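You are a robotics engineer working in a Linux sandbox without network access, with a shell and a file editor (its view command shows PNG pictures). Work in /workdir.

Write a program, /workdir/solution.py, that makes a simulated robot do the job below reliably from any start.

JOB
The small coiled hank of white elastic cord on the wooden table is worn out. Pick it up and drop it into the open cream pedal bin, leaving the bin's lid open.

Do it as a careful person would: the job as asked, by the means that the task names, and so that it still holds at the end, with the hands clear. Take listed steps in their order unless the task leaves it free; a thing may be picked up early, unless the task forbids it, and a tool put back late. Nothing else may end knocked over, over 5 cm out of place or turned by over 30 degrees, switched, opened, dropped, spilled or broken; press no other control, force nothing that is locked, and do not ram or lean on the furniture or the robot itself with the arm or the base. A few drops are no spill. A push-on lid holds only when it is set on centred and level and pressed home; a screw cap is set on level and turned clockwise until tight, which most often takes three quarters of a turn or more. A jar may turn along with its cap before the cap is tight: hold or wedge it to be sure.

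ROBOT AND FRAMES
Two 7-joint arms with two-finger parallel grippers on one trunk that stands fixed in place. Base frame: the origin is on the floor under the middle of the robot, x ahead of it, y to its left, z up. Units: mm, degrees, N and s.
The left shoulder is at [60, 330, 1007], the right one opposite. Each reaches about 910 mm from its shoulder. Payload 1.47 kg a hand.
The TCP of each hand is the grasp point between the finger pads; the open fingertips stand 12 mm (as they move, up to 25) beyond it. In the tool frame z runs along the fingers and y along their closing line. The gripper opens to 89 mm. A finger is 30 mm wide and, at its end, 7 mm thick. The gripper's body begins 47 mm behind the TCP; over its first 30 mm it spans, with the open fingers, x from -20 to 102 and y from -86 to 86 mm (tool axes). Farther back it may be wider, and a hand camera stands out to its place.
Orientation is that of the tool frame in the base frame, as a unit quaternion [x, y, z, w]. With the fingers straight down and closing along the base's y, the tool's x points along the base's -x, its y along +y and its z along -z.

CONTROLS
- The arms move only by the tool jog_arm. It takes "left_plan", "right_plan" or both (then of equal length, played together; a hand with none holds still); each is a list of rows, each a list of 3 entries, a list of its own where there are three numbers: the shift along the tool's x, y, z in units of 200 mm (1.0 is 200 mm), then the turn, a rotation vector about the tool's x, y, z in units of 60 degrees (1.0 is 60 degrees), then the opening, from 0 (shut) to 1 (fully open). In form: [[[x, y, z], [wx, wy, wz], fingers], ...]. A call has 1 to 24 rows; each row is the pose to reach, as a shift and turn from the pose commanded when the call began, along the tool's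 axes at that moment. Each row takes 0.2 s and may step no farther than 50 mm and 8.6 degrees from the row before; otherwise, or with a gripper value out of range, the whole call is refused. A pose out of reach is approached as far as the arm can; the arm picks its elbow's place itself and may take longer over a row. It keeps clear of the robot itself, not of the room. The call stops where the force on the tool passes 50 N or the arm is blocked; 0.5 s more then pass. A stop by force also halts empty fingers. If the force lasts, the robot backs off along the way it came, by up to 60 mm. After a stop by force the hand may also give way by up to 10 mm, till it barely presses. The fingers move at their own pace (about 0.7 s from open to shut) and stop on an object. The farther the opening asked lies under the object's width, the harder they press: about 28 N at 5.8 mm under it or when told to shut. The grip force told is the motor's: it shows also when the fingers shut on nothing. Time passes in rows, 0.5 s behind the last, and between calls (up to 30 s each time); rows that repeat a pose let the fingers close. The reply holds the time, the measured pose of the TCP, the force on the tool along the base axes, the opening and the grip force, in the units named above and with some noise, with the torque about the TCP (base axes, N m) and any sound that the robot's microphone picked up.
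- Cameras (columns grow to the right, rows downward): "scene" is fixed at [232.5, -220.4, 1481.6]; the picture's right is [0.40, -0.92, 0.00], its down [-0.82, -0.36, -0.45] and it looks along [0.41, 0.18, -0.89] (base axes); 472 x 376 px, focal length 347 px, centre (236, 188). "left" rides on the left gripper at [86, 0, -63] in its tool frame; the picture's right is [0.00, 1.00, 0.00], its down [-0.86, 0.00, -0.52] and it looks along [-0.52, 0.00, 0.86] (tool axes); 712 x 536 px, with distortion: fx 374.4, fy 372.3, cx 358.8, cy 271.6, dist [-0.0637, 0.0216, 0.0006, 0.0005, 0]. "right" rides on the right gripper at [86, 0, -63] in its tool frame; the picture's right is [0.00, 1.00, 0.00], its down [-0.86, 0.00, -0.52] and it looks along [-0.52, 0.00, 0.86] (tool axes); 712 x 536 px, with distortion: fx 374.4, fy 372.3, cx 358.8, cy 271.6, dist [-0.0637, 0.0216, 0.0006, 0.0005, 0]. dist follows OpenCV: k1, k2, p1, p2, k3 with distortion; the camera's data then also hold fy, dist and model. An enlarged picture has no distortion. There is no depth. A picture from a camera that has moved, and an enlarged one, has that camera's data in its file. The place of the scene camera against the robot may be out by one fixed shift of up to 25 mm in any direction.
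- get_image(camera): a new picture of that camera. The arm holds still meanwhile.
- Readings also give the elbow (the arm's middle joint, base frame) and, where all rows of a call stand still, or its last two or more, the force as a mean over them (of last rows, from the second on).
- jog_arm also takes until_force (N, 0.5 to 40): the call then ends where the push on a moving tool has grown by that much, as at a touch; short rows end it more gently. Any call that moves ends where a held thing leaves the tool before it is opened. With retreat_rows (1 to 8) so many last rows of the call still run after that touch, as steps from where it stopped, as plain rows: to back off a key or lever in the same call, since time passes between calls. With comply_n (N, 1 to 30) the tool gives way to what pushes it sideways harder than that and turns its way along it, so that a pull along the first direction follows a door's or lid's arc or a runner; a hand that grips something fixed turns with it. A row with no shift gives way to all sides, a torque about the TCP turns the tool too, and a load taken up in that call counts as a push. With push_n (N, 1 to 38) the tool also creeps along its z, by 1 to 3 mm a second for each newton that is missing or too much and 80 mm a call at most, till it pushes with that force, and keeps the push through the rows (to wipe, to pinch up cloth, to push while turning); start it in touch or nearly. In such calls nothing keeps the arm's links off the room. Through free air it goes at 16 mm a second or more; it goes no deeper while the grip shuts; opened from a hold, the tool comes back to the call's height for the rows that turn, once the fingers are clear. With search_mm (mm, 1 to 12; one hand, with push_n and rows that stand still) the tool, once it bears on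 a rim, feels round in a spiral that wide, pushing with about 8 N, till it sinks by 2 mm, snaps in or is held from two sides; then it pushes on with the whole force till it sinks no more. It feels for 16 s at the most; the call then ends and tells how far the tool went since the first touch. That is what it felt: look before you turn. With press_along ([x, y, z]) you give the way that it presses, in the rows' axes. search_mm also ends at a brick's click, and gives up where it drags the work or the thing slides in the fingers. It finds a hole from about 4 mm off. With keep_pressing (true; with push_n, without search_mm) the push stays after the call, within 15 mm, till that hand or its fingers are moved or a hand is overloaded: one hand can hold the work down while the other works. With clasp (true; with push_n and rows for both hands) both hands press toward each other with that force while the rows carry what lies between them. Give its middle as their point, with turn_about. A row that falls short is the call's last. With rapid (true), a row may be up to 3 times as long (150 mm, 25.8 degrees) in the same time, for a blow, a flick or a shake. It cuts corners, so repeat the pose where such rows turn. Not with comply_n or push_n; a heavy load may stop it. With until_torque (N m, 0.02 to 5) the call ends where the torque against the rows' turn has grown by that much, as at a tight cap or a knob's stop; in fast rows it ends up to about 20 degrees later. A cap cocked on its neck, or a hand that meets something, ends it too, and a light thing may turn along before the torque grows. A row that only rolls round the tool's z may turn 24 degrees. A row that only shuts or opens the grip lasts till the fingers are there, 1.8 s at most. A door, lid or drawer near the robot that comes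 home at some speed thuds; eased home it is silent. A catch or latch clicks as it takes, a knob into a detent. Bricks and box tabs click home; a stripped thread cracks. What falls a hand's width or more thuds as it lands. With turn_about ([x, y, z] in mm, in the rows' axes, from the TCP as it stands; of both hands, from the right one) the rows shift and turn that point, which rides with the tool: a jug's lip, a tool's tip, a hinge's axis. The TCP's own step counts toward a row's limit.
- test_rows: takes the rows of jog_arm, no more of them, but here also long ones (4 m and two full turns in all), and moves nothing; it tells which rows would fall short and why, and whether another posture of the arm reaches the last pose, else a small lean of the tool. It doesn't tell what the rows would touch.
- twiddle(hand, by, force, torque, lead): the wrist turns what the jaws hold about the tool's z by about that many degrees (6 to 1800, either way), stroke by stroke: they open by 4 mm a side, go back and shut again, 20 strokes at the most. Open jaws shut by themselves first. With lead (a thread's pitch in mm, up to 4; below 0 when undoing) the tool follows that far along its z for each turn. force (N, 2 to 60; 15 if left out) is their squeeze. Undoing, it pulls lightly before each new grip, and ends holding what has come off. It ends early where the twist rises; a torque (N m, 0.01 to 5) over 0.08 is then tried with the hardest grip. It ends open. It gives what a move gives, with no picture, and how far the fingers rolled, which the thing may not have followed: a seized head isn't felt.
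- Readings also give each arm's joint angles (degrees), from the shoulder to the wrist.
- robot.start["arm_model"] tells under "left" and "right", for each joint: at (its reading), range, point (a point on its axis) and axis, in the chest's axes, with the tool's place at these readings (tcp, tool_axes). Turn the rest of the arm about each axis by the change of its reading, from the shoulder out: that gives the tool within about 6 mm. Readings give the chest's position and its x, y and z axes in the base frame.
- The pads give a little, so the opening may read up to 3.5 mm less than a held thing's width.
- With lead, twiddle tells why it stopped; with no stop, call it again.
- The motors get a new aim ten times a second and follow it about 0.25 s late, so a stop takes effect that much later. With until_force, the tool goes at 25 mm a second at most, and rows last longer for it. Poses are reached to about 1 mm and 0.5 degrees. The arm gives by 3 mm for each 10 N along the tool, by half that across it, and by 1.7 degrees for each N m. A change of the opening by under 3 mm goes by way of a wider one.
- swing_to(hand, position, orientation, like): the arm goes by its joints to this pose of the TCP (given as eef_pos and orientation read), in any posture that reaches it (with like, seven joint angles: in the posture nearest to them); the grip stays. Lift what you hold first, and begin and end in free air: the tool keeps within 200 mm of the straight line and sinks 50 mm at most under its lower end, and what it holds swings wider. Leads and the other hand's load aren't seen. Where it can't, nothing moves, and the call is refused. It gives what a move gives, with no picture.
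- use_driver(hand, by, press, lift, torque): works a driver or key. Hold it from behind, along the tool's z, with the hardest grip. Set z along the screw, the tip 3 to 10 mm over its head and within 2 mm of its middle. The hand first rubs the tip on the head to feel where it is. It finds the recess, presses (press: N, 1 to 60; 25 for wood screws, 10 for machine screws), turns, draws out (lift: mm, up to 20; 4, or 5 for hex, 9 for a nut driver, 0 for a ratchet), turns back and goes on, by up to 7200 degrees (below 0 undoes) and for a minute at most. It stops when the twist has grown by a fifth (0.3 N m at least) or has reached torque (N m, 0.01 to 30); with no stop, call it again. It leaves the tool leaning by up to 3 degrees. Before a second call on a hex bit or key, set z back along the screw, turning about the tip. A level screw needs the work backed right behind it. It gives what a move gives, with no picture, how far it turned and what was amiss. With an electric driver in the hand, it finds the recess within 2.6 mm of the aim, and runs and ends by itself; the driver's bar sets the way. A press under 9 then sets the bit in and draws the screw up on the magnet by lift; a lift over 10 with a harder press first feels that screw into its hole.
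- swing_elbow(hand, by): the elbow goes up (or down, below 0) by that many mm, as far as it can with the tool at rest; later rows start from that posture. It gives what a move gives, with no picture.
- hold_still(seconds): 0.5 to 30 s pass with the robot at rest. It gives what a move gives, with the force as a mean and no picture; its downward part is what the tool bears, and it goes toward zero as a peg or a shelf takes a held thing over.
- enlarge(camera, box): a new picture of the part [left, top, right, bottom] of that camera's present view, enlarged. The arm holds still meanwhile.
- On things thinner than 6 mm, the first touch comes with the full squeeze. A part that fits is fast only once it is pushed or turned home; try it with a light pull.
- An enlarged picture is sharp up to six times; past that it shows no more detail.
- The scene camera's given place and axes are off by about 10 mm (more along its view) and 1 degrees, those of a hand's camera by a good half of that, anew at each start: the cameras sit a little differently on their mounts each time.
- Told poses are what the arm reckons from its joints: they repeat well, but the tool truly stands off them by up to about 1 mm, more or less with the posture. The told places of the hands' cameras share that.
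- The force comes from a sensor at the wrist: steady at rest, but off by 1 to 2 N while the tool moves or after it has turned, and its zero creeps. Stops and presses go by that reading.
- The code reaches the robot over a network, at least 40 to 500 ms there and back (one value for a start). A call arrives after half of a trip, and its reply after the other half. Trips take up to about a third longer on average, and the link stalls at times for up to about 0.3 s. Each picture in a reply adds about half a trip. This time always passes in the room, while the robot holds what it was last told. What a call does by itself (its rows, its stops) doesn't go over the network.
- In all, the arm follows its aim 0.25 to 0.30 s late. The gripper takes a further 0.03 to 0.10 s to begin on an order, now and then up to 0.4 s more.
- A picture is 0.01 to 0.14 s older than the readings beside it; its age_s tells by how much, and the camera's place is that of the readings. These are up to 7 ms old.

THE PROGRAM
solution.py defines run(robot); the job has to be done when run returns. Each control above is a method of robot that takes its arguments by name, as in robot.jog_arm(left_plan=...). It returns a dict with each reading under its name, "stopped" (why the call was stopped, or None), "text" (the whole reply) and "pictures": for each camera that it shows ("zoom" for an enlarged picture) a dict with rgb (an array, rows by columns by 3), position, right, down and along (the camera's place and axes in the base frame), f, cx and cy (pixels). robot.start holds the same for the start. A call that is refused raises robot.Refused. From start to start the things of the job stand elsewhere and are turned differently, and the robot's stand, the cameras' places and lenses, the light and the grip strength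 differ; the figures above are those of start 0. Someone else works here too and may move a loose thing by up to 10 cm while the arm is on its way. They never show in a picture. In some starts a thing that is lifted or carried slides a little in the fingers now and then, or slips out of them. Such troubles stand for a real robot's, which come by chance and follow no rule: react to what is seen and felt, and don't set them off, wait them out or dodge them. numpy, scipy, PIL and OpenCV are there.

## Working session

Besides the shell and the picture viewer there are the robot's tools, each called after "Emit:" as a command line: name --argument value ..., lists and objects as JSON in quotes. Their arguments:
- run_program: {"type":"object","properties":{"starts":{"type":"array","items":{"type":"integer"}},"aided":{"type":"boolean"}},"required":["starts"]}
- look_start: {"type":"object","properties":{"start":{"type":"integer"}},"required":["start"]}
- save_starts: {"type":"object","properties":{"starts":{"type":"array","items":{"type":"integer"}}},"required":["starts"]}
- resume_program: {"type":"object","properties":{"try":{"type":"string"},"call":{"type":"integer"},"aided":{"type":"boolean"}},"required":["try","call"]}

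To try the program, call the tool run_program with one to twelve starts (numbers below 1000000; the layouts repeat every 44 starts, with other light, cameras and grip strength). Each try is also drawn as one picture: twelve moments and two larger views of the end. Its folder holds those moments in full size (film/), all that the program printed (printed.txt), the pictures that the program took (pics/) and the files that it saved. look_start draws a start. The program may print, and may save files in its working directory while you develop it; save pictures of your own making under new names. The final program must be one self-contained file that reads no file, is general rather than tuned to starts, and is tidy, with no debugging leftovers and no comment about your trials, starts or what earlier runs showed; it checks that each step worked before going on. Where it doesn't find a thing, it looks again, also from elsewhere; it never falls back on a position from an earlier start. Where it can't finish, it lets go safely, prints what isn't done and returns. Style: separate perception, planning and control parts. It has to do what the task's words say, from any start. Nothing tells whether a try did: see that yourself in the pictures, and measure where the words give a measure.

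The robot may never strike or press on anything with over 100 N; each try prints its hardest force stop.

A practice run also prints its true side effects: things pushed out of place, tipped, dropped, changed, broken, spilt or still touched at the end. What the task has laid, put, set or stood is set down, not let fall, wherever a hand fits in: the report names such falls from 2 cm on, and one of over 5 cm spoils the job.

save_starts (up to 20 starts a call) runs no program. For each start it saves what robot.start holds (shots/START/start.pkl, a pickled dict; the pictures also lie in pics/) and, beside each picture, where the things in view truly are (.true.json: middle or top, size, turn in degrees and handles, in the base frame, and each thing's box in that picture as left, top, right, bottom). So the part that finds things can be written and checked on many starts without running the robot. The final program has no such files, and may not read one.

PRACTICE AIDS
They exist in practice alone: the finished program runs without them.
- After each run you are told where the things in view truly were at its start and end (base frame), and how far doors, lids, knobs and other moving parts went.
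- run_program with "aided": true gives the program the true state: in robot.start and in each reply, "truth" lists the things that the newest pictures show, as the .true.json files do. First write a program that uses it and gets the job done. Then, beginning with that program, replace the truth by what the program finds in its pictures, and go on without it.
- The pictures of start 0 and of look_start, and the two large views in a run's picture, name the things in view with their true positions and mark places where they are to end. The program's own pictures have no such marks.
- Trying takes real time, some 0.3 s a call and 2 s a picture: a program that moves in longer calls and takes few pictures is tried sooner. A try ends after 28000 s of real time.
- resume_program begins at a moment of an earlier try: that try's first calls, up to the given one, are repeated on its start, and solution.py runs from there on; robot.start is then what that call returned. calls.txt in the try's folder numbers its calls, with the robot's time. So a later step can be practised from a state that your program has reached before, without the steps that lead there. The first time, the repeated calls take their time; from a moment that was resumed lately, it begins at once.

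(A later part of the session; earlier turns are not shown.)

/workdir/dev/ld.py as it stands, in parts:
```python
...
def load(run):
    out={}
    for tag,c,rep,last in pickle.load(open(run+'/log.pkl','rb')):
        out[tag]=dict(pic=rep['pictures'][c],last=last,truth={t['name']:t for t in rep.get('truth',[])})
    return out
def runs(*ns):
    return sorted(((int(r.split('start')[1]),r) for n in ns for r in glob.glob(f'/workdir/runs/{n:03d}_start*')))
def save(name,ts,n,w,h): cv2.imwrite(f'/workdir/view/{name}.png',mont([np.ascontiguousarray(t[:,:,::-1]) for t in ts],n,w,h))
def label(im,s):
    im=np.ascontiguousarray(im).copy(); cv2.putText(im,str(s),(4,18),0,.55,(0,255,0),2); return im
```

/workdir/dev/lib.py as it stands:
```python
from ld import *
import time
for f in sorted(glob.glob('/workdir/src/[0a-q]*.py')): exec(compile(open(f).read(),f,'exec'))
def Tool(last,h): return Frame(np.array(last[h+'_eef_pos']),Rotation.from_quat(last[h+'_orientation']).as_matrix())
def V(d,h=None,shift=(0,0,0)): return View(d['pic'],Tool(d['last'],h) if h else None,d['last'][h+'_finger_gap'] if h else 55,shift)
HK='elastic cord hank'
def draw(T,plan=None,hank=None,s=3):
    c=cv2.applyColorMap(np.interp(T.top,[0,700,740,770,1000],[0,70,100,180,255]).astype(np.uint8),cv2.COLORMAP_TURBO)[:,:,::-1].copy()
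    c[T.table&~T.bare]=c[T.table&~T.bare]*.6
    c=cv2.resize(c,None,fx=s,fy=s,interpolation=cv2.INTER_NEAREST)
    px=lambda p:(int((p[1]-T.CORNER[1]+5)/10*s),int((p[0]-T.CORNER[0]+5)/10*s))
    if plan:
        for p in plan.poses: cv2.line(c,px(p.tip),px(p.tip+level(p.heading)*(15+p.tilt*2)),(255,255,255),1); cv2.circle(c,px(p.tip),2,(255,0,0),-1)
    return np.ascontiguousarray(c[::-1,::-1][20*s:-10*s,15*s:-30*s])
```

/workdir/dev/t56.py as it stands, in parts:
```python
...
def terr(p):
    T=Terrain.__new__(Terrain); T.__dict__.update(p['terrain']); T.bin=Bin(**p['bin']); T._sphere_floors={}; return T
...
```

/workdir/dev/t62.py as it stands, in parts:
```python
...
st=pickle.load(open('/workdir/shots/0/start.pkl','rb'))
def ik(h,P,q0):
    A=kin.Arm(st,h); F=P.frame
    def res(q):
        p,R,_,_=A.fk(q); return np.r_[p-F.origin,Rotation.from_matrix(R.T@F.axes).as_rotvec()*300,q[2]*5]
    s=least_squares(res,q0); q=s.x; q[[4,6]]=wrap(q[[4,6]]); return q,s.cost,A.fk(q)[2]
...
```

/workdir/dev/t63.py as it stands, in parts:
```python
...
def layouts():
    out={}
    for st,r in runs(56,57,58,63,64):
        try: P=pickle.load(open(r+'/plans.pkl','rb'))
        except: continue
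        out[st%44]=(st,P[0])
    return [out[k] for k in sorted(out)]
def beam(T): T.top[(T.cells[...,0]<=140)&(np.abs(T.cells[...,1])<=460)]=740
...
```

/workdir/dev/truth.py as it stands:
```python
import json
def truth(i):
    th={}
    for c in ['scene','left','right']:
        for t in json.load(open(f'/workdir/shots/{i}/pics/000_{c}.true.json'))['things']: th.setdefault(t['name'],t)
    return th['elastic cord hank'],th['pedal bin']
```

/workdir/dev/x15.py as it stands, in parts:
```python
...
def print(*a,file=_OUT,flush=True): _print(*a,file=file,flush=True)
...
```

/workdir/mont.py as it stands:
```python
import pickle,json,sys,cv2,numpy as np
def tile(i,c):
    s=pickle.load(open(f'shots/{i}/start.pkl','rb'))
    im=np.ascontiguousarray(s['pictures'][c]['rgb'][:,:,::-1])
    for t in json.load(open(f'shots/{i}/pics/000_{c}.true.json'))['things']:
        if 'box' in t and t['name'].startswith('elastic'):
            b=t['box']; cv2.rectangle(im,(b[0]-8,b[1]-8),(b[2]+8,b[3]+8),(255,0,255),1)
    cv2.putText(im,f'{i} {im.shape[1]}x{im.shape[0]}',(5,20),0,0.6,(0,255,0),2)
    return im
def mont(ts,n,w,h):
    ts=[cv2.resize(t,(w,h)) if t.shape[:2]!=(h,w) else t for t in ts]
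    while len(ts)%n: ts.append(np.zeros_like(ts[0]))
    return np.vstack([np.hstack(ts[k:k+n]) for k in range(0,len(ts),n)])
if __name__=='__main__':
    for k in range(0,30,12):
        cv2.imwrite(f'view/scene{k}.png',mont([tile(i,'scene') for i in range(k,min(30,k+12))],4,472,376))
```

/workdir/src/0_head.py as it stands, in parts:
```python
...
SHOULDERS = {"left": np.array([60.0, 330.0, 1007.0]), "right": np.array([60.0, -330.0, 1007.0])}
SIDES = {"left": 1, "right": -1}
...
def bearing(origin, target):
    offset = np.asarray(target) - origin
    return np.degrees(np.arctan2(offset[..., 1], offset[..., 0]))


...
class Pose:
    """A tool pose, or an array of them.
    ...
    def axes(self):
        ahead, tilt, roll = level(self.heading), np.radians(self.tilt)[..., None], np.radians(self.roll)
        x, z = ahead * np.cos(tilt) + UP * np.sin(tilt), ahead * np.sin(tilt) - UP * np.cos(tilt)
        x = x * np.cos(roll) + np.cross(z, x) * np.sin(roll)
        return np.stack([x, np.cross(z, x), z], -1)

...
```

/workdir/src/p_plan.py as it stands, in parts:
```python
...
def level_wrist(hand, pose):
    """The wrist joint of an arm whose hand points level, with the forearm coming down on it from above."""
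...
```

```bash
cd /workdir && cat dev/t56.py dev/t57.py dev/sh.py dev/xres.py; ls runs | tail -30; ls runs/*071* 2>/dev/null | head
```

```text
from lib import *
from scipy.signal import lfilter
import re
def terr(p):
    T=Terrain.__new__(Terrain); T.__dict__.update(p['terrain']); T.bin=Bin(**p['bin']); T._sphere_floors={}; return T
def smooth(rows):
    P=np.array([[*q.tip,q.heading,q.tilt] for q in rows+[rows[-1]]*4]); t=np.arange(0,.2*(len(P)-1),.01)
    A=np.c_[[np.interp(t,np.arange(len(P))*.2,P[:,k]) for k in range(5)]].T-P[0]; a=np.exp(-.01/.11)
    for _ in range(2): A=lfilter([1-a],[1,-a],A,axis=0)
    A+=P[0]; return Pose(A[:,:3],A[:,3],A[:,4])
# the hand as points: fingertips, palm, camera
TIP=[(x,y,0) for x in (-15,15) for y in (-20,20)]
BODY=[(x,y,-72) for x in (-20,40,102) for y in (-60,0,60)]+[(x,y,-45) for x in (-15,15) for y in (-50,50)]
def clearance(S,T):
    solid=T.cells[T.top>700].copy(); solid[:,2]=T.top[T.top>700]; tree=cKDTree(solid[:,:2]); out=[]
    for pts in (TIP,BODY):
        W=(S.tip[:,None]+np.einsum('nij,kj->nki',S.axes,np.array(pts,float))).reshape(-1,3)
        d,i=tree.query(W[:,:2]); d=(d-5).clip(0); dz=W[:,2]-solid[i,2]
        out.append(np.where(d>0,np.hypot(d,dz.clip(0)),dz).min())
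    return out
if __name__=='__main__':
  R=[]
  for st,r in runs(56,57,58,63):
    tr=open(r+'/trace.txt').read()
    if not re.search(r'dash\(.*True',tr): continue
    p=pickle.load(open(r+'/plans.pkl','rb'))[-1]; T=terr(p); P=[Pose(**q) for q in p['poses']]
    b=next(i for i,q in enumerate(P) if span(q.tip,P[-1].tip)<1); n=int(re.findall(r'dash\(\w+, \[(\d+):',tr)[-1]); D=P[b-n+1:b+1]
    R.append((*np.round(clearance(smooth([D[0],*D[3:-1:3],D[-1]]),T)).astype(int).tolist(),st))
  print(sorted(R))
# 3-D ballistic exposure and clearance of the crossing on logged terrains, for the present src
import sys,re,lib
from lib import *
from t56 import terr,smooth,clearance
from multiprocessing import Pool
g=9810
def exposure(S,T,rng):
    X=S.tip; V=np.gradient(X,.01,axis=0); n=len(X); N=80
    a=rng.uniform(0,6.28,(n,N)); sp=rng.uniform(0,300,(n,N))
    v=V[:,None,:]+np.stack([sp*np.cos(a),sp*np.sin(a),0*sp],-1); x=X[:,None,:]+0*v
    ft=lambda zt:(v[...,2]+np.sqrt(np.maximum(v[...,2]**2+2*g*(x[...,2]-zt),0)))/g
    xt=x+v*ft(750)[...,None]; ont=T.table[T.index(xt)]&(x[...,2]>750)
    v2=v*rng.uniform(.5,1,(n,N,1))*(1,1,0); s2=np.linalg.norm(v2,axis=-1,keepdims=True)
    b=rng.uniform(0,6.28,(n,N)); stop=xt+v2*s2/(g)+(rng.uniform(0,1.2,(n,N))*(x[...,2]-750))[...,None]*np.stack([np.cos(b),np.sin(b),0*b],-1)
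    stay=ont&T.table[T.index(stop)]
    out=T.depth_in(~T.table)[T.index(stop)]; d=unit(stop*(1,1,0)-xt*(1,1,0)+1e-6)
    L=np.where(ont[...,None],stop+d*(np.sqrt(g*out)*.287-out)[...,None],x+v*ft(345)[...,None])
    inb=span(L,T.bin.centre)<115; pf=np.interp(x[...,2],(630,790),(0,.7))
    fl=(~stay&~inb).mean(1); fg=((~stay&inb)*pf).mean(1); s=np.linalg.norm(V,axis=1)
    return np.array([fl.sum()*.01,fg.sum()*.01,(fl*s).sum()*.01,(fg*s).sum()*.01])
def rows_old(D): return [D[0],*D[3:-1:3],D[-1]]
def rows_new(D,step=148):
    fine=paced(D,4.0); rows=[D[0]]
    for p,q in zip(fine,fine[1:]):
        s=rows[-1].frame.inverse.then(q.frame)
        if np.linalg.norm(s.origin)>step or np.degrees(Rotation.from_matrix(s.axes).magnitude())>25: rows.append(p)
    return rows+[fine[-1]]
def make_routes(beyond,z0,cap,shares):
    def routes_to_bin(start, terrain):
        centre = terrain.bin.centre; off=terrain.depth_in(~terrain.table)
        halts = [(safest_turning_point(start, centre, terrain, 0.6), 0.0)] * bool(terrain.table[terrain.index(start)])
        for halt, halt_cost in halts + [(start, 0.5)]:
            for drop in [centre, *(centre + 45 * level(np.arange(0, 360, 60.0)))]:
                line = np.linspace(halt, halt+cap*(at_height(drop, start[2])-halt), 60)
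                knee = line[(off[terrain.index(line)] < beyond)[1:].sum()]
                for share in shares:
                    arrival = at_height(drop, z0 + share * (start[2] - z0))
                    yield halt, knee, arrival, halt_cost + span(drop, centre) / 150 + 0.4 * share
    return routes_to_bin
OLD=lib.routes_to_bin
def cases():
    out=[]
    for st,r in runs(56,57,58,63):
        try: tr=open(r+'/trace.txt').read()
        except: continue
        if 'dash(' not in tr: continue
        P=[p for p in pickle.load(open(r+'/plans.pkl','rb')) if p['poses'] and p['poses'][-1]['tip'][2]<700]
        if P: out.append((st,P[-1]))
    return out
def one(a):
    (st,p),design=a; T=terr(p); h=Hank(**p['hank'])
    lib.routes_to_bin=OLD if design[0] is None else make_routes(*design[0])
    plan=plan_job(h,T,p['args'][0],[],False)
    if not plan: return None
    a,b=plan.crossing; D=plan.poses[a:b+1]; S=smooth((rows_new if design[1] else rows_old)(D))
    return [*exposure(S,T,np.random.default_rng(0)),*clearance(S,T),plan.cost,D[-1].tip[2],plan.poses[-1].tip[2],st]
if __name__=='__main__':
    C=cases(); print(len(C))
    for design in eval(sys.argv[1]):
        with Pool(int(__import__('os').cpu_count())) as pool: R=np.array([r for r in pool.map(one,[(c,design) for c in C]) if r])
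        m=R.mean(0); print(design,len(R),f'time {m[0]:.3f}+{m[1]:.3f}={m[0]+m[1]:.3f} dist {m[2]:.0f}+{m[3]:.0f}={m[2]+m[3]:.0f} tip',np.sort(R[:,4])[:4].round(),'body',np.sort(R[:,5])[:4].round(),f'cost {m[6]:.2f} arr {m[7]:.0f} rel {m[8]:.0f}',flush=True)
from lib import *
ims=[label((255*(im/255.)**.7).astype(np.uint8),f'{st} {t}') for st,r in runs(int(sys.argv[1])) for t,im in pickle.load(open(r+'/shots.pkl','rb')) if any(k in t for k in sys.argv[2:])]
print(len(ims)); save('sh',ims[:24],6,280,210)

# ---- resume shim: robot.start of a resumed try may lack pictures
_run0=_run
def _run(robot):
    st=dict(robot.start); st['pictures']=dict(st.get('pictures') or {})
    for c in ('left','right','scene'):
        if c not in st['pictures']: st['pictures'][c]=robot.get_image(camera=c)['pictures'][c]
    robot.start=st; _run0(robot)
063_start151
063_start152
063_start153
063_start154
063_start155
064_start156
064_start157
064_start158
064_start159
064_start160
064_start161
064_start179
064_start184
064_start189
064_start192
064_start195
064_start197
065_start179
066_start158
067_start184
068_start160
069_start156
070_start197
070_start21
071_start103
071_start15
071_start156
071_start158
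071_start160
071_start184
runs/071_start103:
calls.txt
film
film.png
log.pkl
pics
printed.txt
res.txt
shots.pkl
solution.py
```

```bash
cd /workdir && cat runs/071_*/res.txt runs/070_*/res.txt | cut -c1-260; cat dev/t62.py; cat dev/ld.py; grep -l "bin_still_there -> False" runs/*/trace.txt; python -c "
import json;d=json.load(open('shots/11/pics/000_scene.true.json'));print(d)"; nproc
```

```text
0 seat [460.  260.  822.2] b 78.0 pick Pose([452.2 261.5 798.9] -24 0) give Pose([460.  260.  852.2] 78 -30) cost 0.26
  lost on the way
1 seat [460.  280.  817.5] b 78.0 pick Pose([450.5 286.2 791.5] -18 0) give Pose([460.  280.  847.5] 78 -30) cost 0.55
  B True [ 43.7  45.7   6.3 100.4 144.5  58.9 -75.1] [ 0.  -0.4  0.2] None held True 26.4
  A True [ 0.3  0.1 -0.1] [-0.3 -0.1  0.2] [1.7 2.7 3. ] None 7.1
   88.7/0[1,29,-4] 88.7/0[-2,43,-8] 6.1/6[-1,-0,6] 6.1/6[-1,1,5] 6.1/6[-3,0,4] 6.1/6[-5,1,2] 6.1/6[-5,1,2] 6.1/6[-5,1,2] 6.1/6[-5,1,1] 6.1/7[-6,1,1] 6.1/6[-7,1,1] t27
2 seat [540.  360.  820.2] b 78.0 pick Pose([530.6 368.1 796. ] 30 0) give Pose([540.  360.  850.2] 78 -30) cost 0.18
  B True [ 52.5  65.7  -4.9  62.9 141.5  47.9 -56.8] [ 0.1 -0.2 -1.1] None held True 26.0
  A True [ 0.4 -0.4  0.3] [-0.5 -0.1 -0.4] [1.7 2.4 2.6] None 5.6
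   88.3/0[-0,26,-6] 88.3/0[2,41,-11] 6.1/5[3,-0,2] 6.1/4[2,0,2] 6.1/4[3,0,2] 6.1/4[2,0,2] 6.1/4[4,-0,-1] 5.5/4[6,-0,-3] 5.5/4[11,-0,-7] 5.5/4[11,-1,-7] 5.5/4[13,-1,-8] t28
0 seat [460.  260.  818.7] b 78.0 pick Pose([447.4 269.8 795.5] -30 0) give Pose([460.  260.  848.7] 78 -30) cost 0.31
  B True [ 48.   43.1  -0.6 104.8 145.1  63.  -72. ] [ 0.6 -0.4  0.2] None held True 25.9
  A True [ 0.5 -0.7 -0.5] [ 0.4 -0.3  0.2] [ 1.4 -0.1  0. ] None 6.4
   88.8/0[0,28,-5] 88.8/0[2,41,-10] 6.0/27[2,0,2] 6.0/27[1,0,2] 6.0/27[2,-0,2] 6.0/26[1,-0,2] 6.0/27[4,0,-1] 6.0/27[7,1,-2] 6.0/26[7,-0,-2] 6.0/26[7,-0,-2] 6.0/26[7,-0,-3] t26
no course
0 seat [720.    0.  819.7] b 84.0 pick Pose([720.1 101.5 794.7] 66 0) give Pose([720.    0.  849.7] 84 -30) cost 0.28
  no pick
1 seat [720.    0.  819.7] b 84.0 pick Pose([754.3  29.1 794.6] 90 -30) give Pose([720.    0.  849.7] 84 -30) cost 999998.50
  no pick
2 seat [720.    0.  819.7] b 84.0 pick Pose([754.2  28.6 796.7] 90 -30) give Pose([720.    0.  849.7] 84 -30) cost 999998.50
  no pick
3 seat [720.    0.  819.7] b 84.0 pick Pose([754.6  28.6 794.6] 90 -30) give Pose([720.    0.  849.7] 84 -30) cost 999998.50
  no pick
4 seat [720.    0.  819.7] b 84.0 pick Pose([754.5  28.5 794.7] 90 -30) give Pose([720.    0.  849.7] 84 -30) cost 999998.50
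  no pick
5 seat [720.    0.  819.7] b 84.0 pick Pose([754.4  28.5 794.7] 90 -30) give Pose([720.    0.  849.7] 84 -30) cost 999998.50
  no pick
6 seat [720.    0.  819.7] b 84.0 pick Pose([754.3  28.9 794.6] 90 -30) give Pose([720.    0.  849.7] 84 -30) cost 999998.50
  no pick
7 seat [720.    0.  819.7] b 84.0 pick Pose([754.6  28.3 794.5] 90 -30) give Pose([720.    0.  849.7] 84 -30) cost 999998.50
  no pick
0 seat [600.  300.  819.3] b 72.0 pick Pose([595.8 301.4 792.7] 84 0) give Pose([600.  300.  849.3] 72 -30) cost 0.27
  B True [ 47.8  63.1  -6.8  68.1 143.6  50.5 -58. ] [ 0.3 -0.7  0.1] None held True 25.9
  A False [-0.4  0.6  0.3] [-0.5 -0.4 -0.5] [-2.3 -1.7 -1.4] stopped in row 1 (left hand): the held thing left the tool; the commanded pose is now the measured one 0.0
   88.8/0[-4,41,-12] 88.8/0[-4,41,-12] 6.5/7[-2,-0,1] 6.0/6[-3,0,1] 6.0/7[-4,-0,3] 6.0/6[-3,1,3] 6.5/6[-5,-0,6] 6.5/6[-4,-1,7] 6.5/6[-4,0,7] 6.5/7[-4,-0,7] 6.5/6[-5,1,8] t22
halt the hank was found neither on the table nor in the bin
0 seat [720.  140.  813.7] b 78.0 pick Pose([782.9 123.1 787.7] -60 15) give Pose([720.  140.  843.7] 78 -30) cost 1.38
  B True [ 17.7  69.7  11.7  59.  104.8  57.8 -45.8] [-0.1 -1.1 -0.6] None held True 25.3
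  A True [-0.7  0.1  1.1] [ 0.2 -0.2  0.5] [-1.2  4.9 -0.5] None 6.6
   88.9/0[-1,27,-1] 88.9/0[0,41,-8] 6.4/5[1,-1,4] 5.9/5[0,0,5] 5.9/5[1,-1,4] 5.9/5[1,-2,5] 5.9/5[1,-2,5] 5.9/6[-1,-1,4] 5.9/5[3,-1,2] 5.9/5[3,-1,2] 5.9/5[4,-2,2] t25
halt the hank was found neither on the table nor in the bin
0 seat [740.   80.  821.7] b 84.0 pick Pose([735.  211.3 795.8] -12 0) give Pose([740.   80.  851.7] 84 -30) cost 0.22
  lost on the way
1 seat [740.   80.  822.2] b 84.0 pick Pose([761.8 214.6 797.5] -48 0) give Pose([740.   80.  852.2] 84 -30) cost 0.53
  B True [  3.3  75.8  30.7  52.7  76.5  58.4 -37.2] [ 0.8 -0.7  0.6] None held True 25.1
  A True [-0.2  0.  -0. ] [-0.6 -2.  -1.8] [-0.5  0.   0.3] None 6.3
   88.9/0[-2,29,-6] 88.9/0[-1,42,-10] 6.1/6[-2,0,2] 6.1/6[-3,1,2] 6.1/6[-3,1,3] 6.5/7[6,1,9] 6.5/6[4,2,10] 6.5/6[5,1,10] 6.5/6[4,1,11] 6.5/6[6,1,9] 6.5/6[6,2,12] t24
0 seat [700.  240.  818.6] b 66.0 pick Pose([729.7 349.3 794. ] 102 0) give Pose([700.  240.  848.6] 66 -30) cost 0.31
  B True [ 41.8  71.6 -11.5  53.7 141.6  47.8 -49.8] [ 0.2  0.1 -0.4] None held True 26.4
  A True [0.3 0.  0.4] [-1.4  0.7  1.1] [-2.4  0.5  0.1] None 7.4
   88.8/0[-0,30,-1] 88.8/0[1,41,-3] 6.8/8[1,-0,10] 6.8/7[1,-0,10]STOP:None 6.8/8[1,-1,10]STOP:None 6.8/7[1,-1,9]STOP:None 6.8/7[1,-0,9]STOP:None 6.8/8[1,1,9]STOP:None t18
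1 seat [700.  240.  820.3] b 66.0 pick Pose([710.5 236.4 794.4] -30 0) give Pose([700.  240.  850.3] 66 -30) cost 0.28
  B True [ 41.4  71.1 -10.3  54.  140.9  47.2 -50. ] [-0.  -0.1 -0.3] None held True 25.2
  A True [-0.2  0.3  0.8] [-1.4  0.3  0. ] [-2.3  0.7  0.3] None 9.3
   88.8/0[1,30,-2] 88.8/0[-1,41,-5] 6.0/7[-1,0,6] 6.0/7[-1,1,6]STOP:None 6.0/8[-1,0,7]STOP:None 6.4/7[-1,1,7]STOP:None 6.4/8[-1,0,7]STOP:None 6.4/7[-1,0,7]STOP:None t17
0 seat [700.  240.  817.9] b 66.0 pick Pose([734.6 348.4 793.2] 102 0) give Pose([700.  240.  847.9] 66 -30) cost 0.34
  B True [ 41.1  71.4 -10.2  53.9 140.6  47.7 -49.8] [ 0.1 -0.9  0.4] None held True 25.8
  A True [-0.6 -0.  -0.2] [-0.5 -0.1 -0.6] [-0.2  0.8 -0.1] None 7.2
   88.9/0[-2,29,-2] 88.9/0[-0,42,-5] 6.5/6[0,0,7] 6.5/7[1,1,6]STOP:None 6.1/7[0,-1,7]STOP:None 6.1/6[-0,-1,6]STOP:None 6.5/6[1,-1,6]STOP:None 6.5/7[-3,-0,9]STOP:None t19
1 seat [700.  240.  818.5] b 66.0 pick Pose([617.5 320.8 793.7] 96 0) give Pose([700.  240.  848.5] 66 -30) cost 0.28
  B True [ 41.3  71.2 -10.5  54.  140.9  47.6 -50. ] [ 0.1 -0.4  1.8] None held True 26.2
  A True [0.4 0.5 0.1] [-0.2 -0.3  0. ] [-0.1  0.2  0.6] None 7.3
   88.9/0[-1,29,-2] 88.9/0[1,43,-5] 6.5/26[0,0,8] 6.1/26[0,-0,9]STOP:None 6.1/26[1,-1,8]STOP:None 6.5/26[0,-3,9]STOP:None 6.5/26[1,-1,9]STOP:None 6.5/26[0,-1,9]STOP:None t17
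from lib import *
import kin
from scipy.optimize import least_squares
st=pickle.load(open('/workdir/shots/0/start.pkl','rb'))
def ik(h,P,q0):
    A=kin.Arm(st,h); F=P.frame
    def res(q):
        p,R,_,_=A.fk(q); return np.r_[p-F.origin,Rotation.from_matrix(R.T@F.axes).as_rotvec()*300,q[2]*5]
    s=least_squares(res,q0); q=s.x; q[[4,6]]=wrap(q[[4,6]]); return q,s.cost,A.fk(q)[2]
if __name__=='__main__':
  for h in ('right','left'):
    s=SIDES[h]
    for tip,hd,roll in (((690,-50*s,865),-60*s,90),((690,-50*s,865),-60*s,-90),((690,-50*s,865),10*s,90),((450,100*s,500),-60*s,90),((450,100*s,500),-60*s,180),((550,100*s,1075),-50*s,90)):
        P=Pose(np.array(tip,float),hd,90,roll); W=level_wrist(h,P); a=bearing(SHOULDERS[h],W)
        best=min((ik(h,P,[-s*a,20,0,100,j5,70,j7]) for j5 in (-130,130) for j7 in (-90,90)),key=lambda r:r[1]+1e3*(r[0][5]<0))
        print(h,tip,hd,roll,'alpha',round(hd-a),'q',best[0].round(),round(best[1]),'W err',(best[2][5]-W).round(),'elbow',best[2][3].round())
import pickle,glob,numpy as np,cv2,sys
sys.path.insert(0,'/workdir'); sys.path.insert(0,'/workdir/dev')
from mont import mont
from truth import truth
np.set_printoptions(precision=1,suppress=True,linewidth=200)
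def load(run):
    out={}
    for tag,c,rep,last in pickle.load(open(run+'/log.pkl','rb')):
        out[tag]=dict(pic=rep['pictures'][c],last=last,truth={t['name']:t for t in rep.get('truth',[])})
    return out
def runs(*ns):
    return sorted(((int(r.split('start')[1]),r) for n in ns for r in glob.glob(f'/workdir/runs/{n:03d}_start*')))
def save(name,ts,n,w,h): cv2.imwrite(f'/workdir/view/{name}.png',mont([np.ascontiguousarray(t[:,:,::-1]) for t in ts],n,w,h))
def label(im,s):
    im=np.ascontiguousarray(im).copy(); cv2.putText(im,str(s),(4,18),0,.55,(0,255,0),2); return im
{'time_s': 0.0, 'things': [{'name': 'elastic cord hank', 'centre': [600.0, 325.0, 753.0], 'size': [30.0, 24.0, 7.0], 'yaw': 13.0, 'tilt': 0, 'foot_top_z': [750.0, 757.0], 'box': [379, 259, 392, 274]}, {'name': 'pedal bin', 'centre': [514.0, -362.0, 172.0], 'size': [250.0, 250.0, 345.0], 'yaw': 134.0, 'tilt': 0, 'foot_top_z': [0.0, 345.0], 'box': [90, 169, 183, 266]}]}
2
```

```bash
cd /workdir/dev && cat > t64.py <<'E'
from t62 import *
print([ (j['range']) for j in st['arm_model']['right']['joints']] if 'joints' in st['arm_model']['right'] else st['arm_model']['right'])
for h in ('right',):
    s=SIDES[h]
    for tip,hd in (((514,-362,500),60),((514,-362,500),-50),((600,100,500),80),((600,100,865),0),((550,-100,865),100)):
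      for roll in (0,90,170,-90):
        P=Pose(np.array(tip,float),hd,90,roll); W=level_wrist(h,P); a=bearing(SHOULDERS[h],W)
        best=min((ik(h,P,[-s*a,20,0,100,j5,70,j7]) for j5 in (-130,130) for j7 in (-90,90)),key=lambda r:r[1]+1e3*(r[0][5]<0))
        print(h,tip,hd,roll,'alpha',round(hd-a),'q',best[0].round(),round(best[1]),'cam dir',P.axes[:,0].round(1))
E
python t64.py; cat ../kin.py | head -40
```

```text
{'at': [111.34, -44.99, -83.61, 100.73, -44.75, 86.86, -146.56], 'range': [[-175.0, 175.0], [-116.0, 118.0], [-175.0, 175.0], [-3.0, 181.0], [-175.0, 175.0], [-95.0, 178.0], [-175.0, 175.0]], 'point': [[60.0, -330.0, 0.0], [60.0, -330.0, 0.0], [135.4, -522.9, 207.2], [182.5, -500.1, 211.4], [500.5, -355.7, 247.8], [500.5, -355.7, 247.8], [564.0, -313.8, 150.8]], 'axis': [[0.0, 0.0, 1.0], [-0.9315, -0.3638, 0.0], [0.2572, -0.6585, 0.7073], [-0.3594, 0.6142, 0.7025], [0.8335, 0.5498, -0.0543], [-0.5507, 0.8347, -0.0006], [0.0007, -0.0002, -1.0]], 'slides': [False, False, False, False, False, False, False], 'tcp': [564.1, -313.9, 1.0], 'tool_axes': [[-1.0, 0.0004, -0.0007], [0.0004, 1.0, -0.0002], [0.0007, -0.0002, -1.0]]}
right (514, -362, 500) 60 0 alpha 100 q [ -40.  100.   -0.   71.   80.   91. -172.] 0 cam dir [0. 0. 1.]
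right (514, -362, 500) 60 90 alpha 100 q [138. 179.   0.  71. -94. 102. -20.] 0 cam dir [ 0.9 -0.5  0. ]
right (514, -362, 500) 60 170 alpha 100 q [-40. 100.  -0.  71.  80.  91.  -2.] 0 cam dir [ 0.2 -0.1 -1. ]
right (514, -362, 500) 60 -90 alpha 100 q [138. 179.   0.  71. -94. 102. 160.] 0 cam dir [-0.9  0.5  0. ]
right (514, -362, 500) -50 0 alpha -82 q [  32.   96.   -0.   88.  -98.   91. -176.] 0 cam dir [ 0. -0.  1.]
right (514, -362, 500) -50 90 alpha -82 q [ 32.  96.  -0.  88. -98.  91. -86.] 0 cam dir [-0.8 -0.6  0. ]
right (514, -362, 500) -50 170 alpha -82 q [ 32.  96.   0.  88. -97.  91.  -6.] 0 cam dir [-0.1 -0.1 -1. ]
right (514, -362, 500) -50 -90 alpha -82 q [ 32.  96.  -0.  88. -98.  91.  94.] 0 cam dir [0.8 0.6 0. ]
right (600, 100, 500) 80 0 alpha 60 q [  21.  123.   -0.   21.  116.   72. -148.] 16 cam dir [0. 0. 1.]
right (600, 100, 500) 80 90 alpha 60 q [ 21. 123.  -0.  21. 116.  72. -58.] 16 cam dir [ 1.  -0.2  0. ]
right (600, 100, 500) 80 170 alpha 60 q [ 21. 123.  -0.  21. 116.  72.  22.] 15 cam dir [ 0.2 -0.  -1. ]
right (600, 100, 500) 80 -90 alpha 60 q [ 21. 123.  -0.  21. 116.  72. 122.] 15 cam dir [-1.   0.2  0. ]
right (600, 100, 865) 0 0 alpha -56 q [  56.   42.   -0.  107. -120.   73.  154.] 0 cam dir [0. 0. 1.]
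right (600, 100, 865) 0 90 alpha -56 q [  56.   42.   -0.  107. -120.   73. -116.] 0 cam dir [ 0. -1.  0.]
right (600, 100, 865) 0 170 alpha -56 q [  56.   42.    0.  107. -120.   73.  -36.] 0 cam dir [-0.  -0.2 -1. ]
right (600, 100, 865) 0 -90 alpha -56 q [  56.   42.    0.  107. -120.   73.   64.] 0 cam dir [0. 1. 0.]
right (550, -100, 865) 100 0 alpha 105 q [  -5.   46.   -0.  101.   77.   98. -148.] 0 cam dir [-0.  0.  1.]
right (550, -100, 865) 100 90 alpha 105 q [ -5.  46.  -0. 101.  77.  98. -58.] 0 cam dir [1.  0.2 0. ]
right (550, -100, 865) 100 170 alpha 105 q [ -5.  46.  -0. 101.  77.  98.  22.] 0 cam dir [ 0.2  0.  -1. ]
right (550, -100, 865) 100 -90 alpha 105 q [ -5.  46.  -0. 101.  77.  98. 122.] 0 cam dir [-1.  -0.2  0. ]
import numpy as np, pickle
from scipy.spatial.transform import Rotation as Rot
class Arm:
    def __init__(s,start,hand):
        m=start['arm_model'][hand]
        A=np.array(start['chest axes']).T; o=np.array(start['chest position'])
        s.at=np.array(m['at']); s.rng=np.array(m['range'])
        s.pt=np.array(m['point'])@A.T+o; s.ax=np.array(m['axis'])@A.T; s.ax/=np.linalg.norm(s.ax,axis=1)[:,None]
        s.tcp=A@np.array(m['tcp'])+o; s.R=Rot.from_matrix(A@np.array(m['tool_axes']).T).as_matrix()
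    def fk(s,q):
        R=np.eye(3);t=np.zeros(3);P=[];X=[]
        for i in range(7):
            P.append(R@s.pt[i]+t);X.append(R@s.ax[i])
            r=Rot.from_rotvec(s.ax[i]*np.radians(q[i]-s.at[i])).as_matrix()
            t=R@(s.pt[i]-r@s.pt[i])+t;R=R@r
        return R@s.tcp+t,R@s.R,np.array(P),np.array(X)
if __name__=='__main__':
    np.set_printoptions(precision=2,suppress=True)
    for i in (0,1,5):
      st=pickle.load(open(f'shots/{i}/start.pkl','rb'))
      for h in ('left','right'):
        a=Arm(st,h); p,R,P,X=a.fk(np.zeros(7)); print(h,p,'\n',R,'\n',np.hstack([P,X]))
        if i>0: break
    for i in range(30):
        st=pickle.load(open(f'shots/{i}/start.pkl','rb')); print(i,st['left_joint angles'],st['right_joint angles'],st['left_orientation'],st['right_orientation'])
```

```bash
cd /workdir/dev && cat > t65.py <<'E'
from t63 import *
ims=[]
for st,p in layouts():
    T=terr(p); beam(T); im=draw(T,s=2); ims.append(label(im,st%44))
save('lay',ims,6,310,220)
E
python t65.py; cat /workdir/runs/071_start158/res.txt; ls /workdir/runs/071_start158/pics | tail -5
```

```text
0 seat [600.  300.  819.3] b 72.0 pick Pose([595.8 301.4 792.7] 84 0) give Pose([600.  300.  849.3] 72 -30) cost 0.27
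  B True [ 47.8  63.1  -6.8  68.1 143.6  50.5 -58. ] [ 0.3 -0.7  0.1] None held True 25.9
  A False [-0.4  0.6  0.3] [-0.5 -0.4 -0.5] [-2.3 -1.7 -1.4] stopped in row 1 (left hand): the held thing left the tool; the commanded pose is now the measured one 0.0
   88.8/0[-4,41,-12] 88.8/0[-4,41,-12] 6.5/7[-2,-0,1] 6.0/6[-3,0,1] 6.0/7[-4,-0,3] 6.0/6[-3,1,3] 6.5/6[-5,-0,6] 6.5/6[-4,-1,7] 6.5/6[-4,0,7] 6.5/7[-4,-0,7] 6.5/6[-5,1,8] t22
halt the hank was found neither on the table nor in the bin
196_left.png
200_left.json
200_left.png
203_left.json
203_left.png
```

View /workdir/view/lay.png

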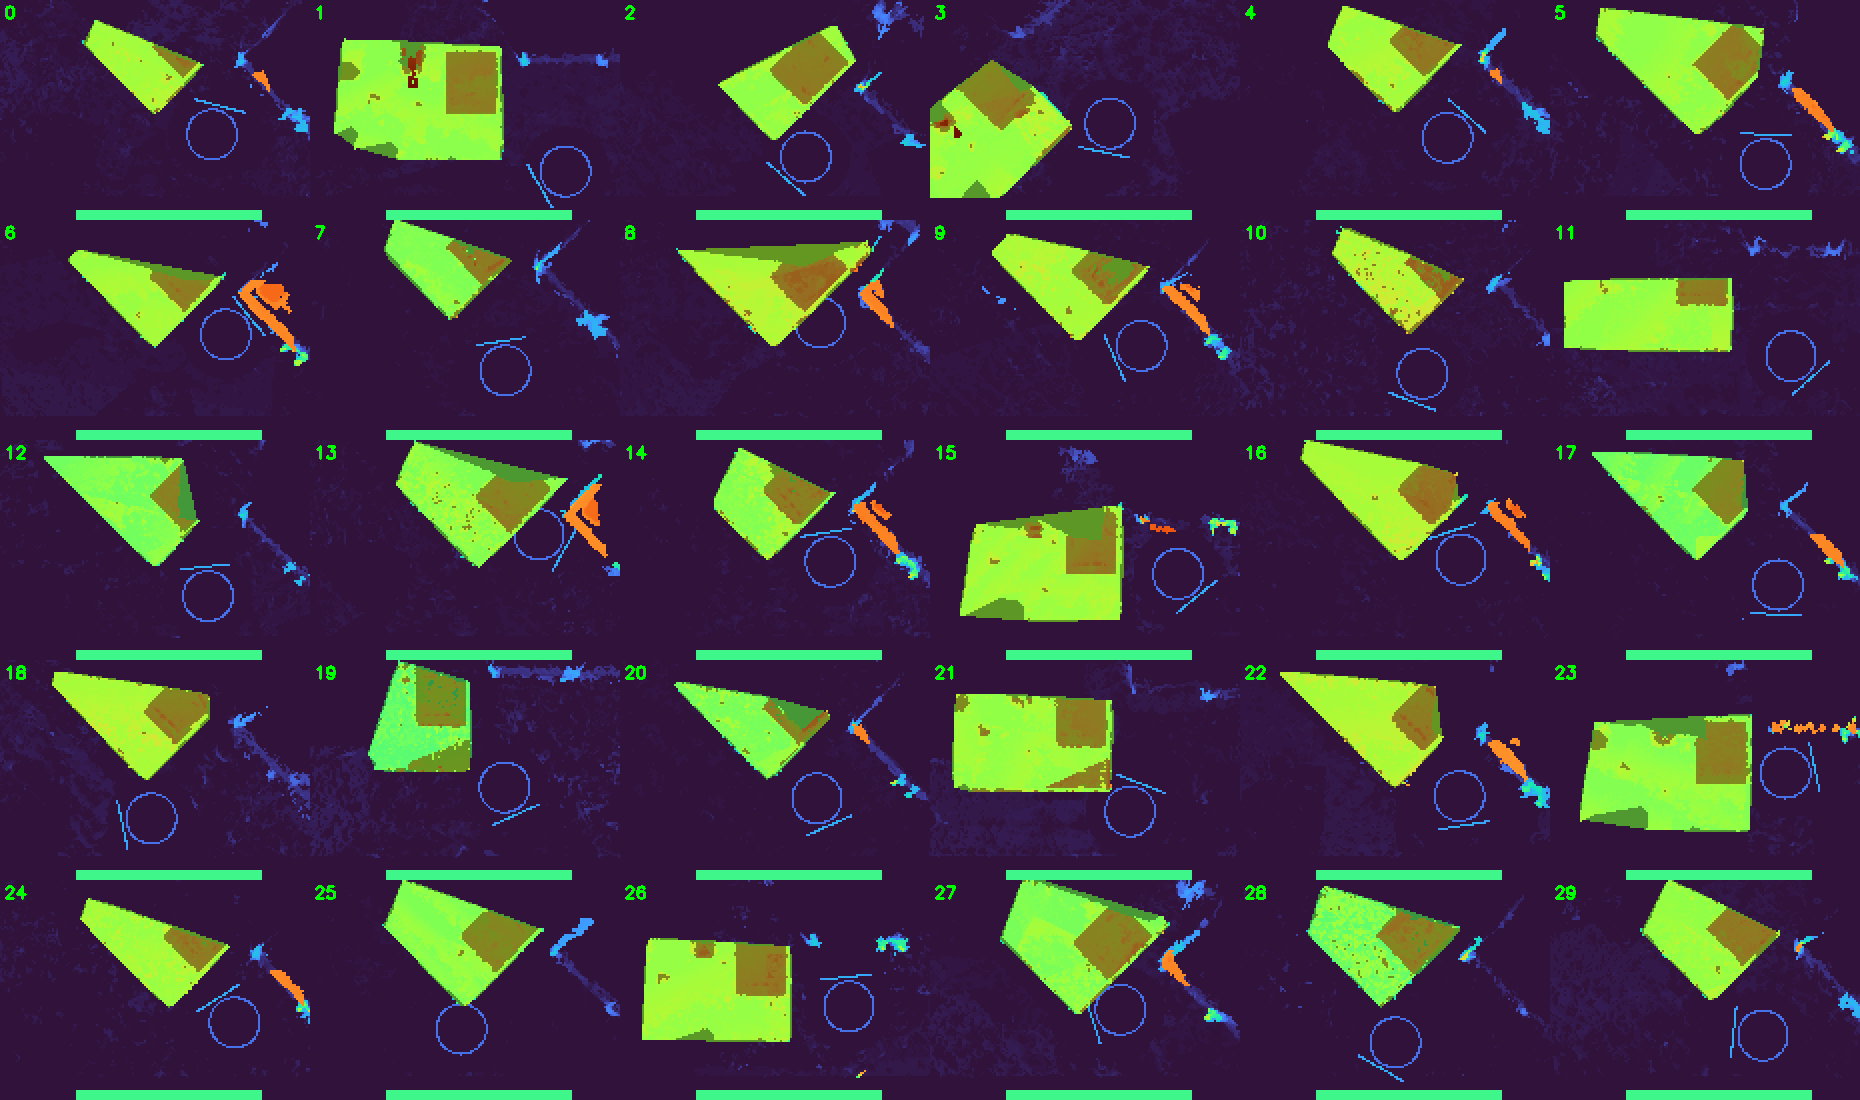

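View /workdir/runs/071_start158/film.png

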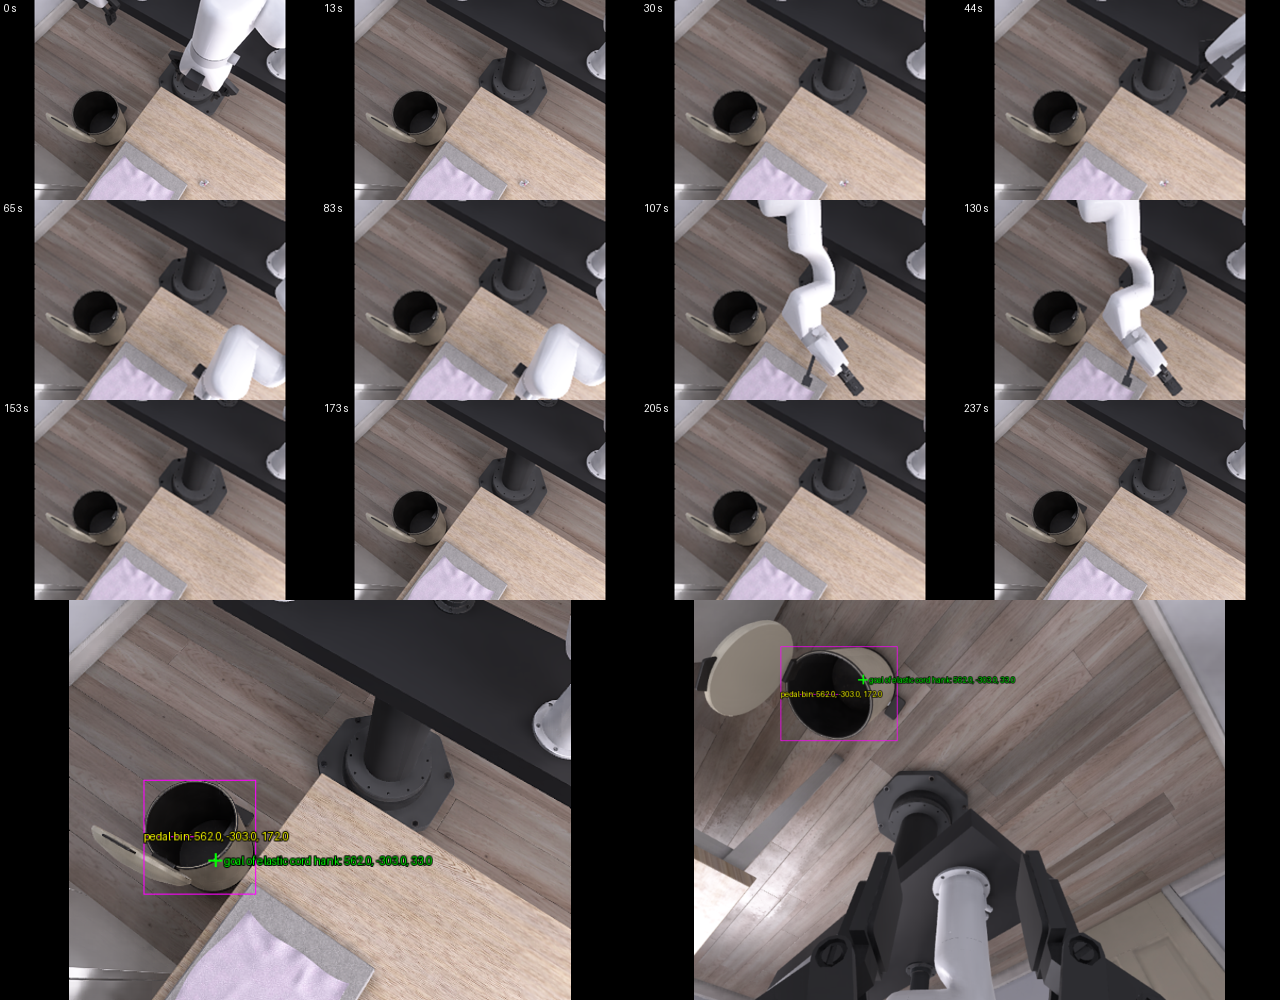

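```bash
cd /workdir/dev && cat > t66.py <<'E'
from t63 import *
ims=[]
L={st:r for st,r in runs(56,57,58,63,64)}
for st,p in layouts():
    if st%44 not in (0,4,7,8,13,18,25,28,11,15,26,1): continue
    log=pickle.load(open(L[st]+'/log.pkl','rb'))
    e=[x for x in log if len(x)==5 and x[1]=='get_image' and x[2]['camera']!='scene'][1]
    ims.append(label(e[3]['pictures'][e[2]['camera']]['rgb'],st%44))
save('cup',ims,4,440,330)
E
python t66.py
```

```text
(no output)
```

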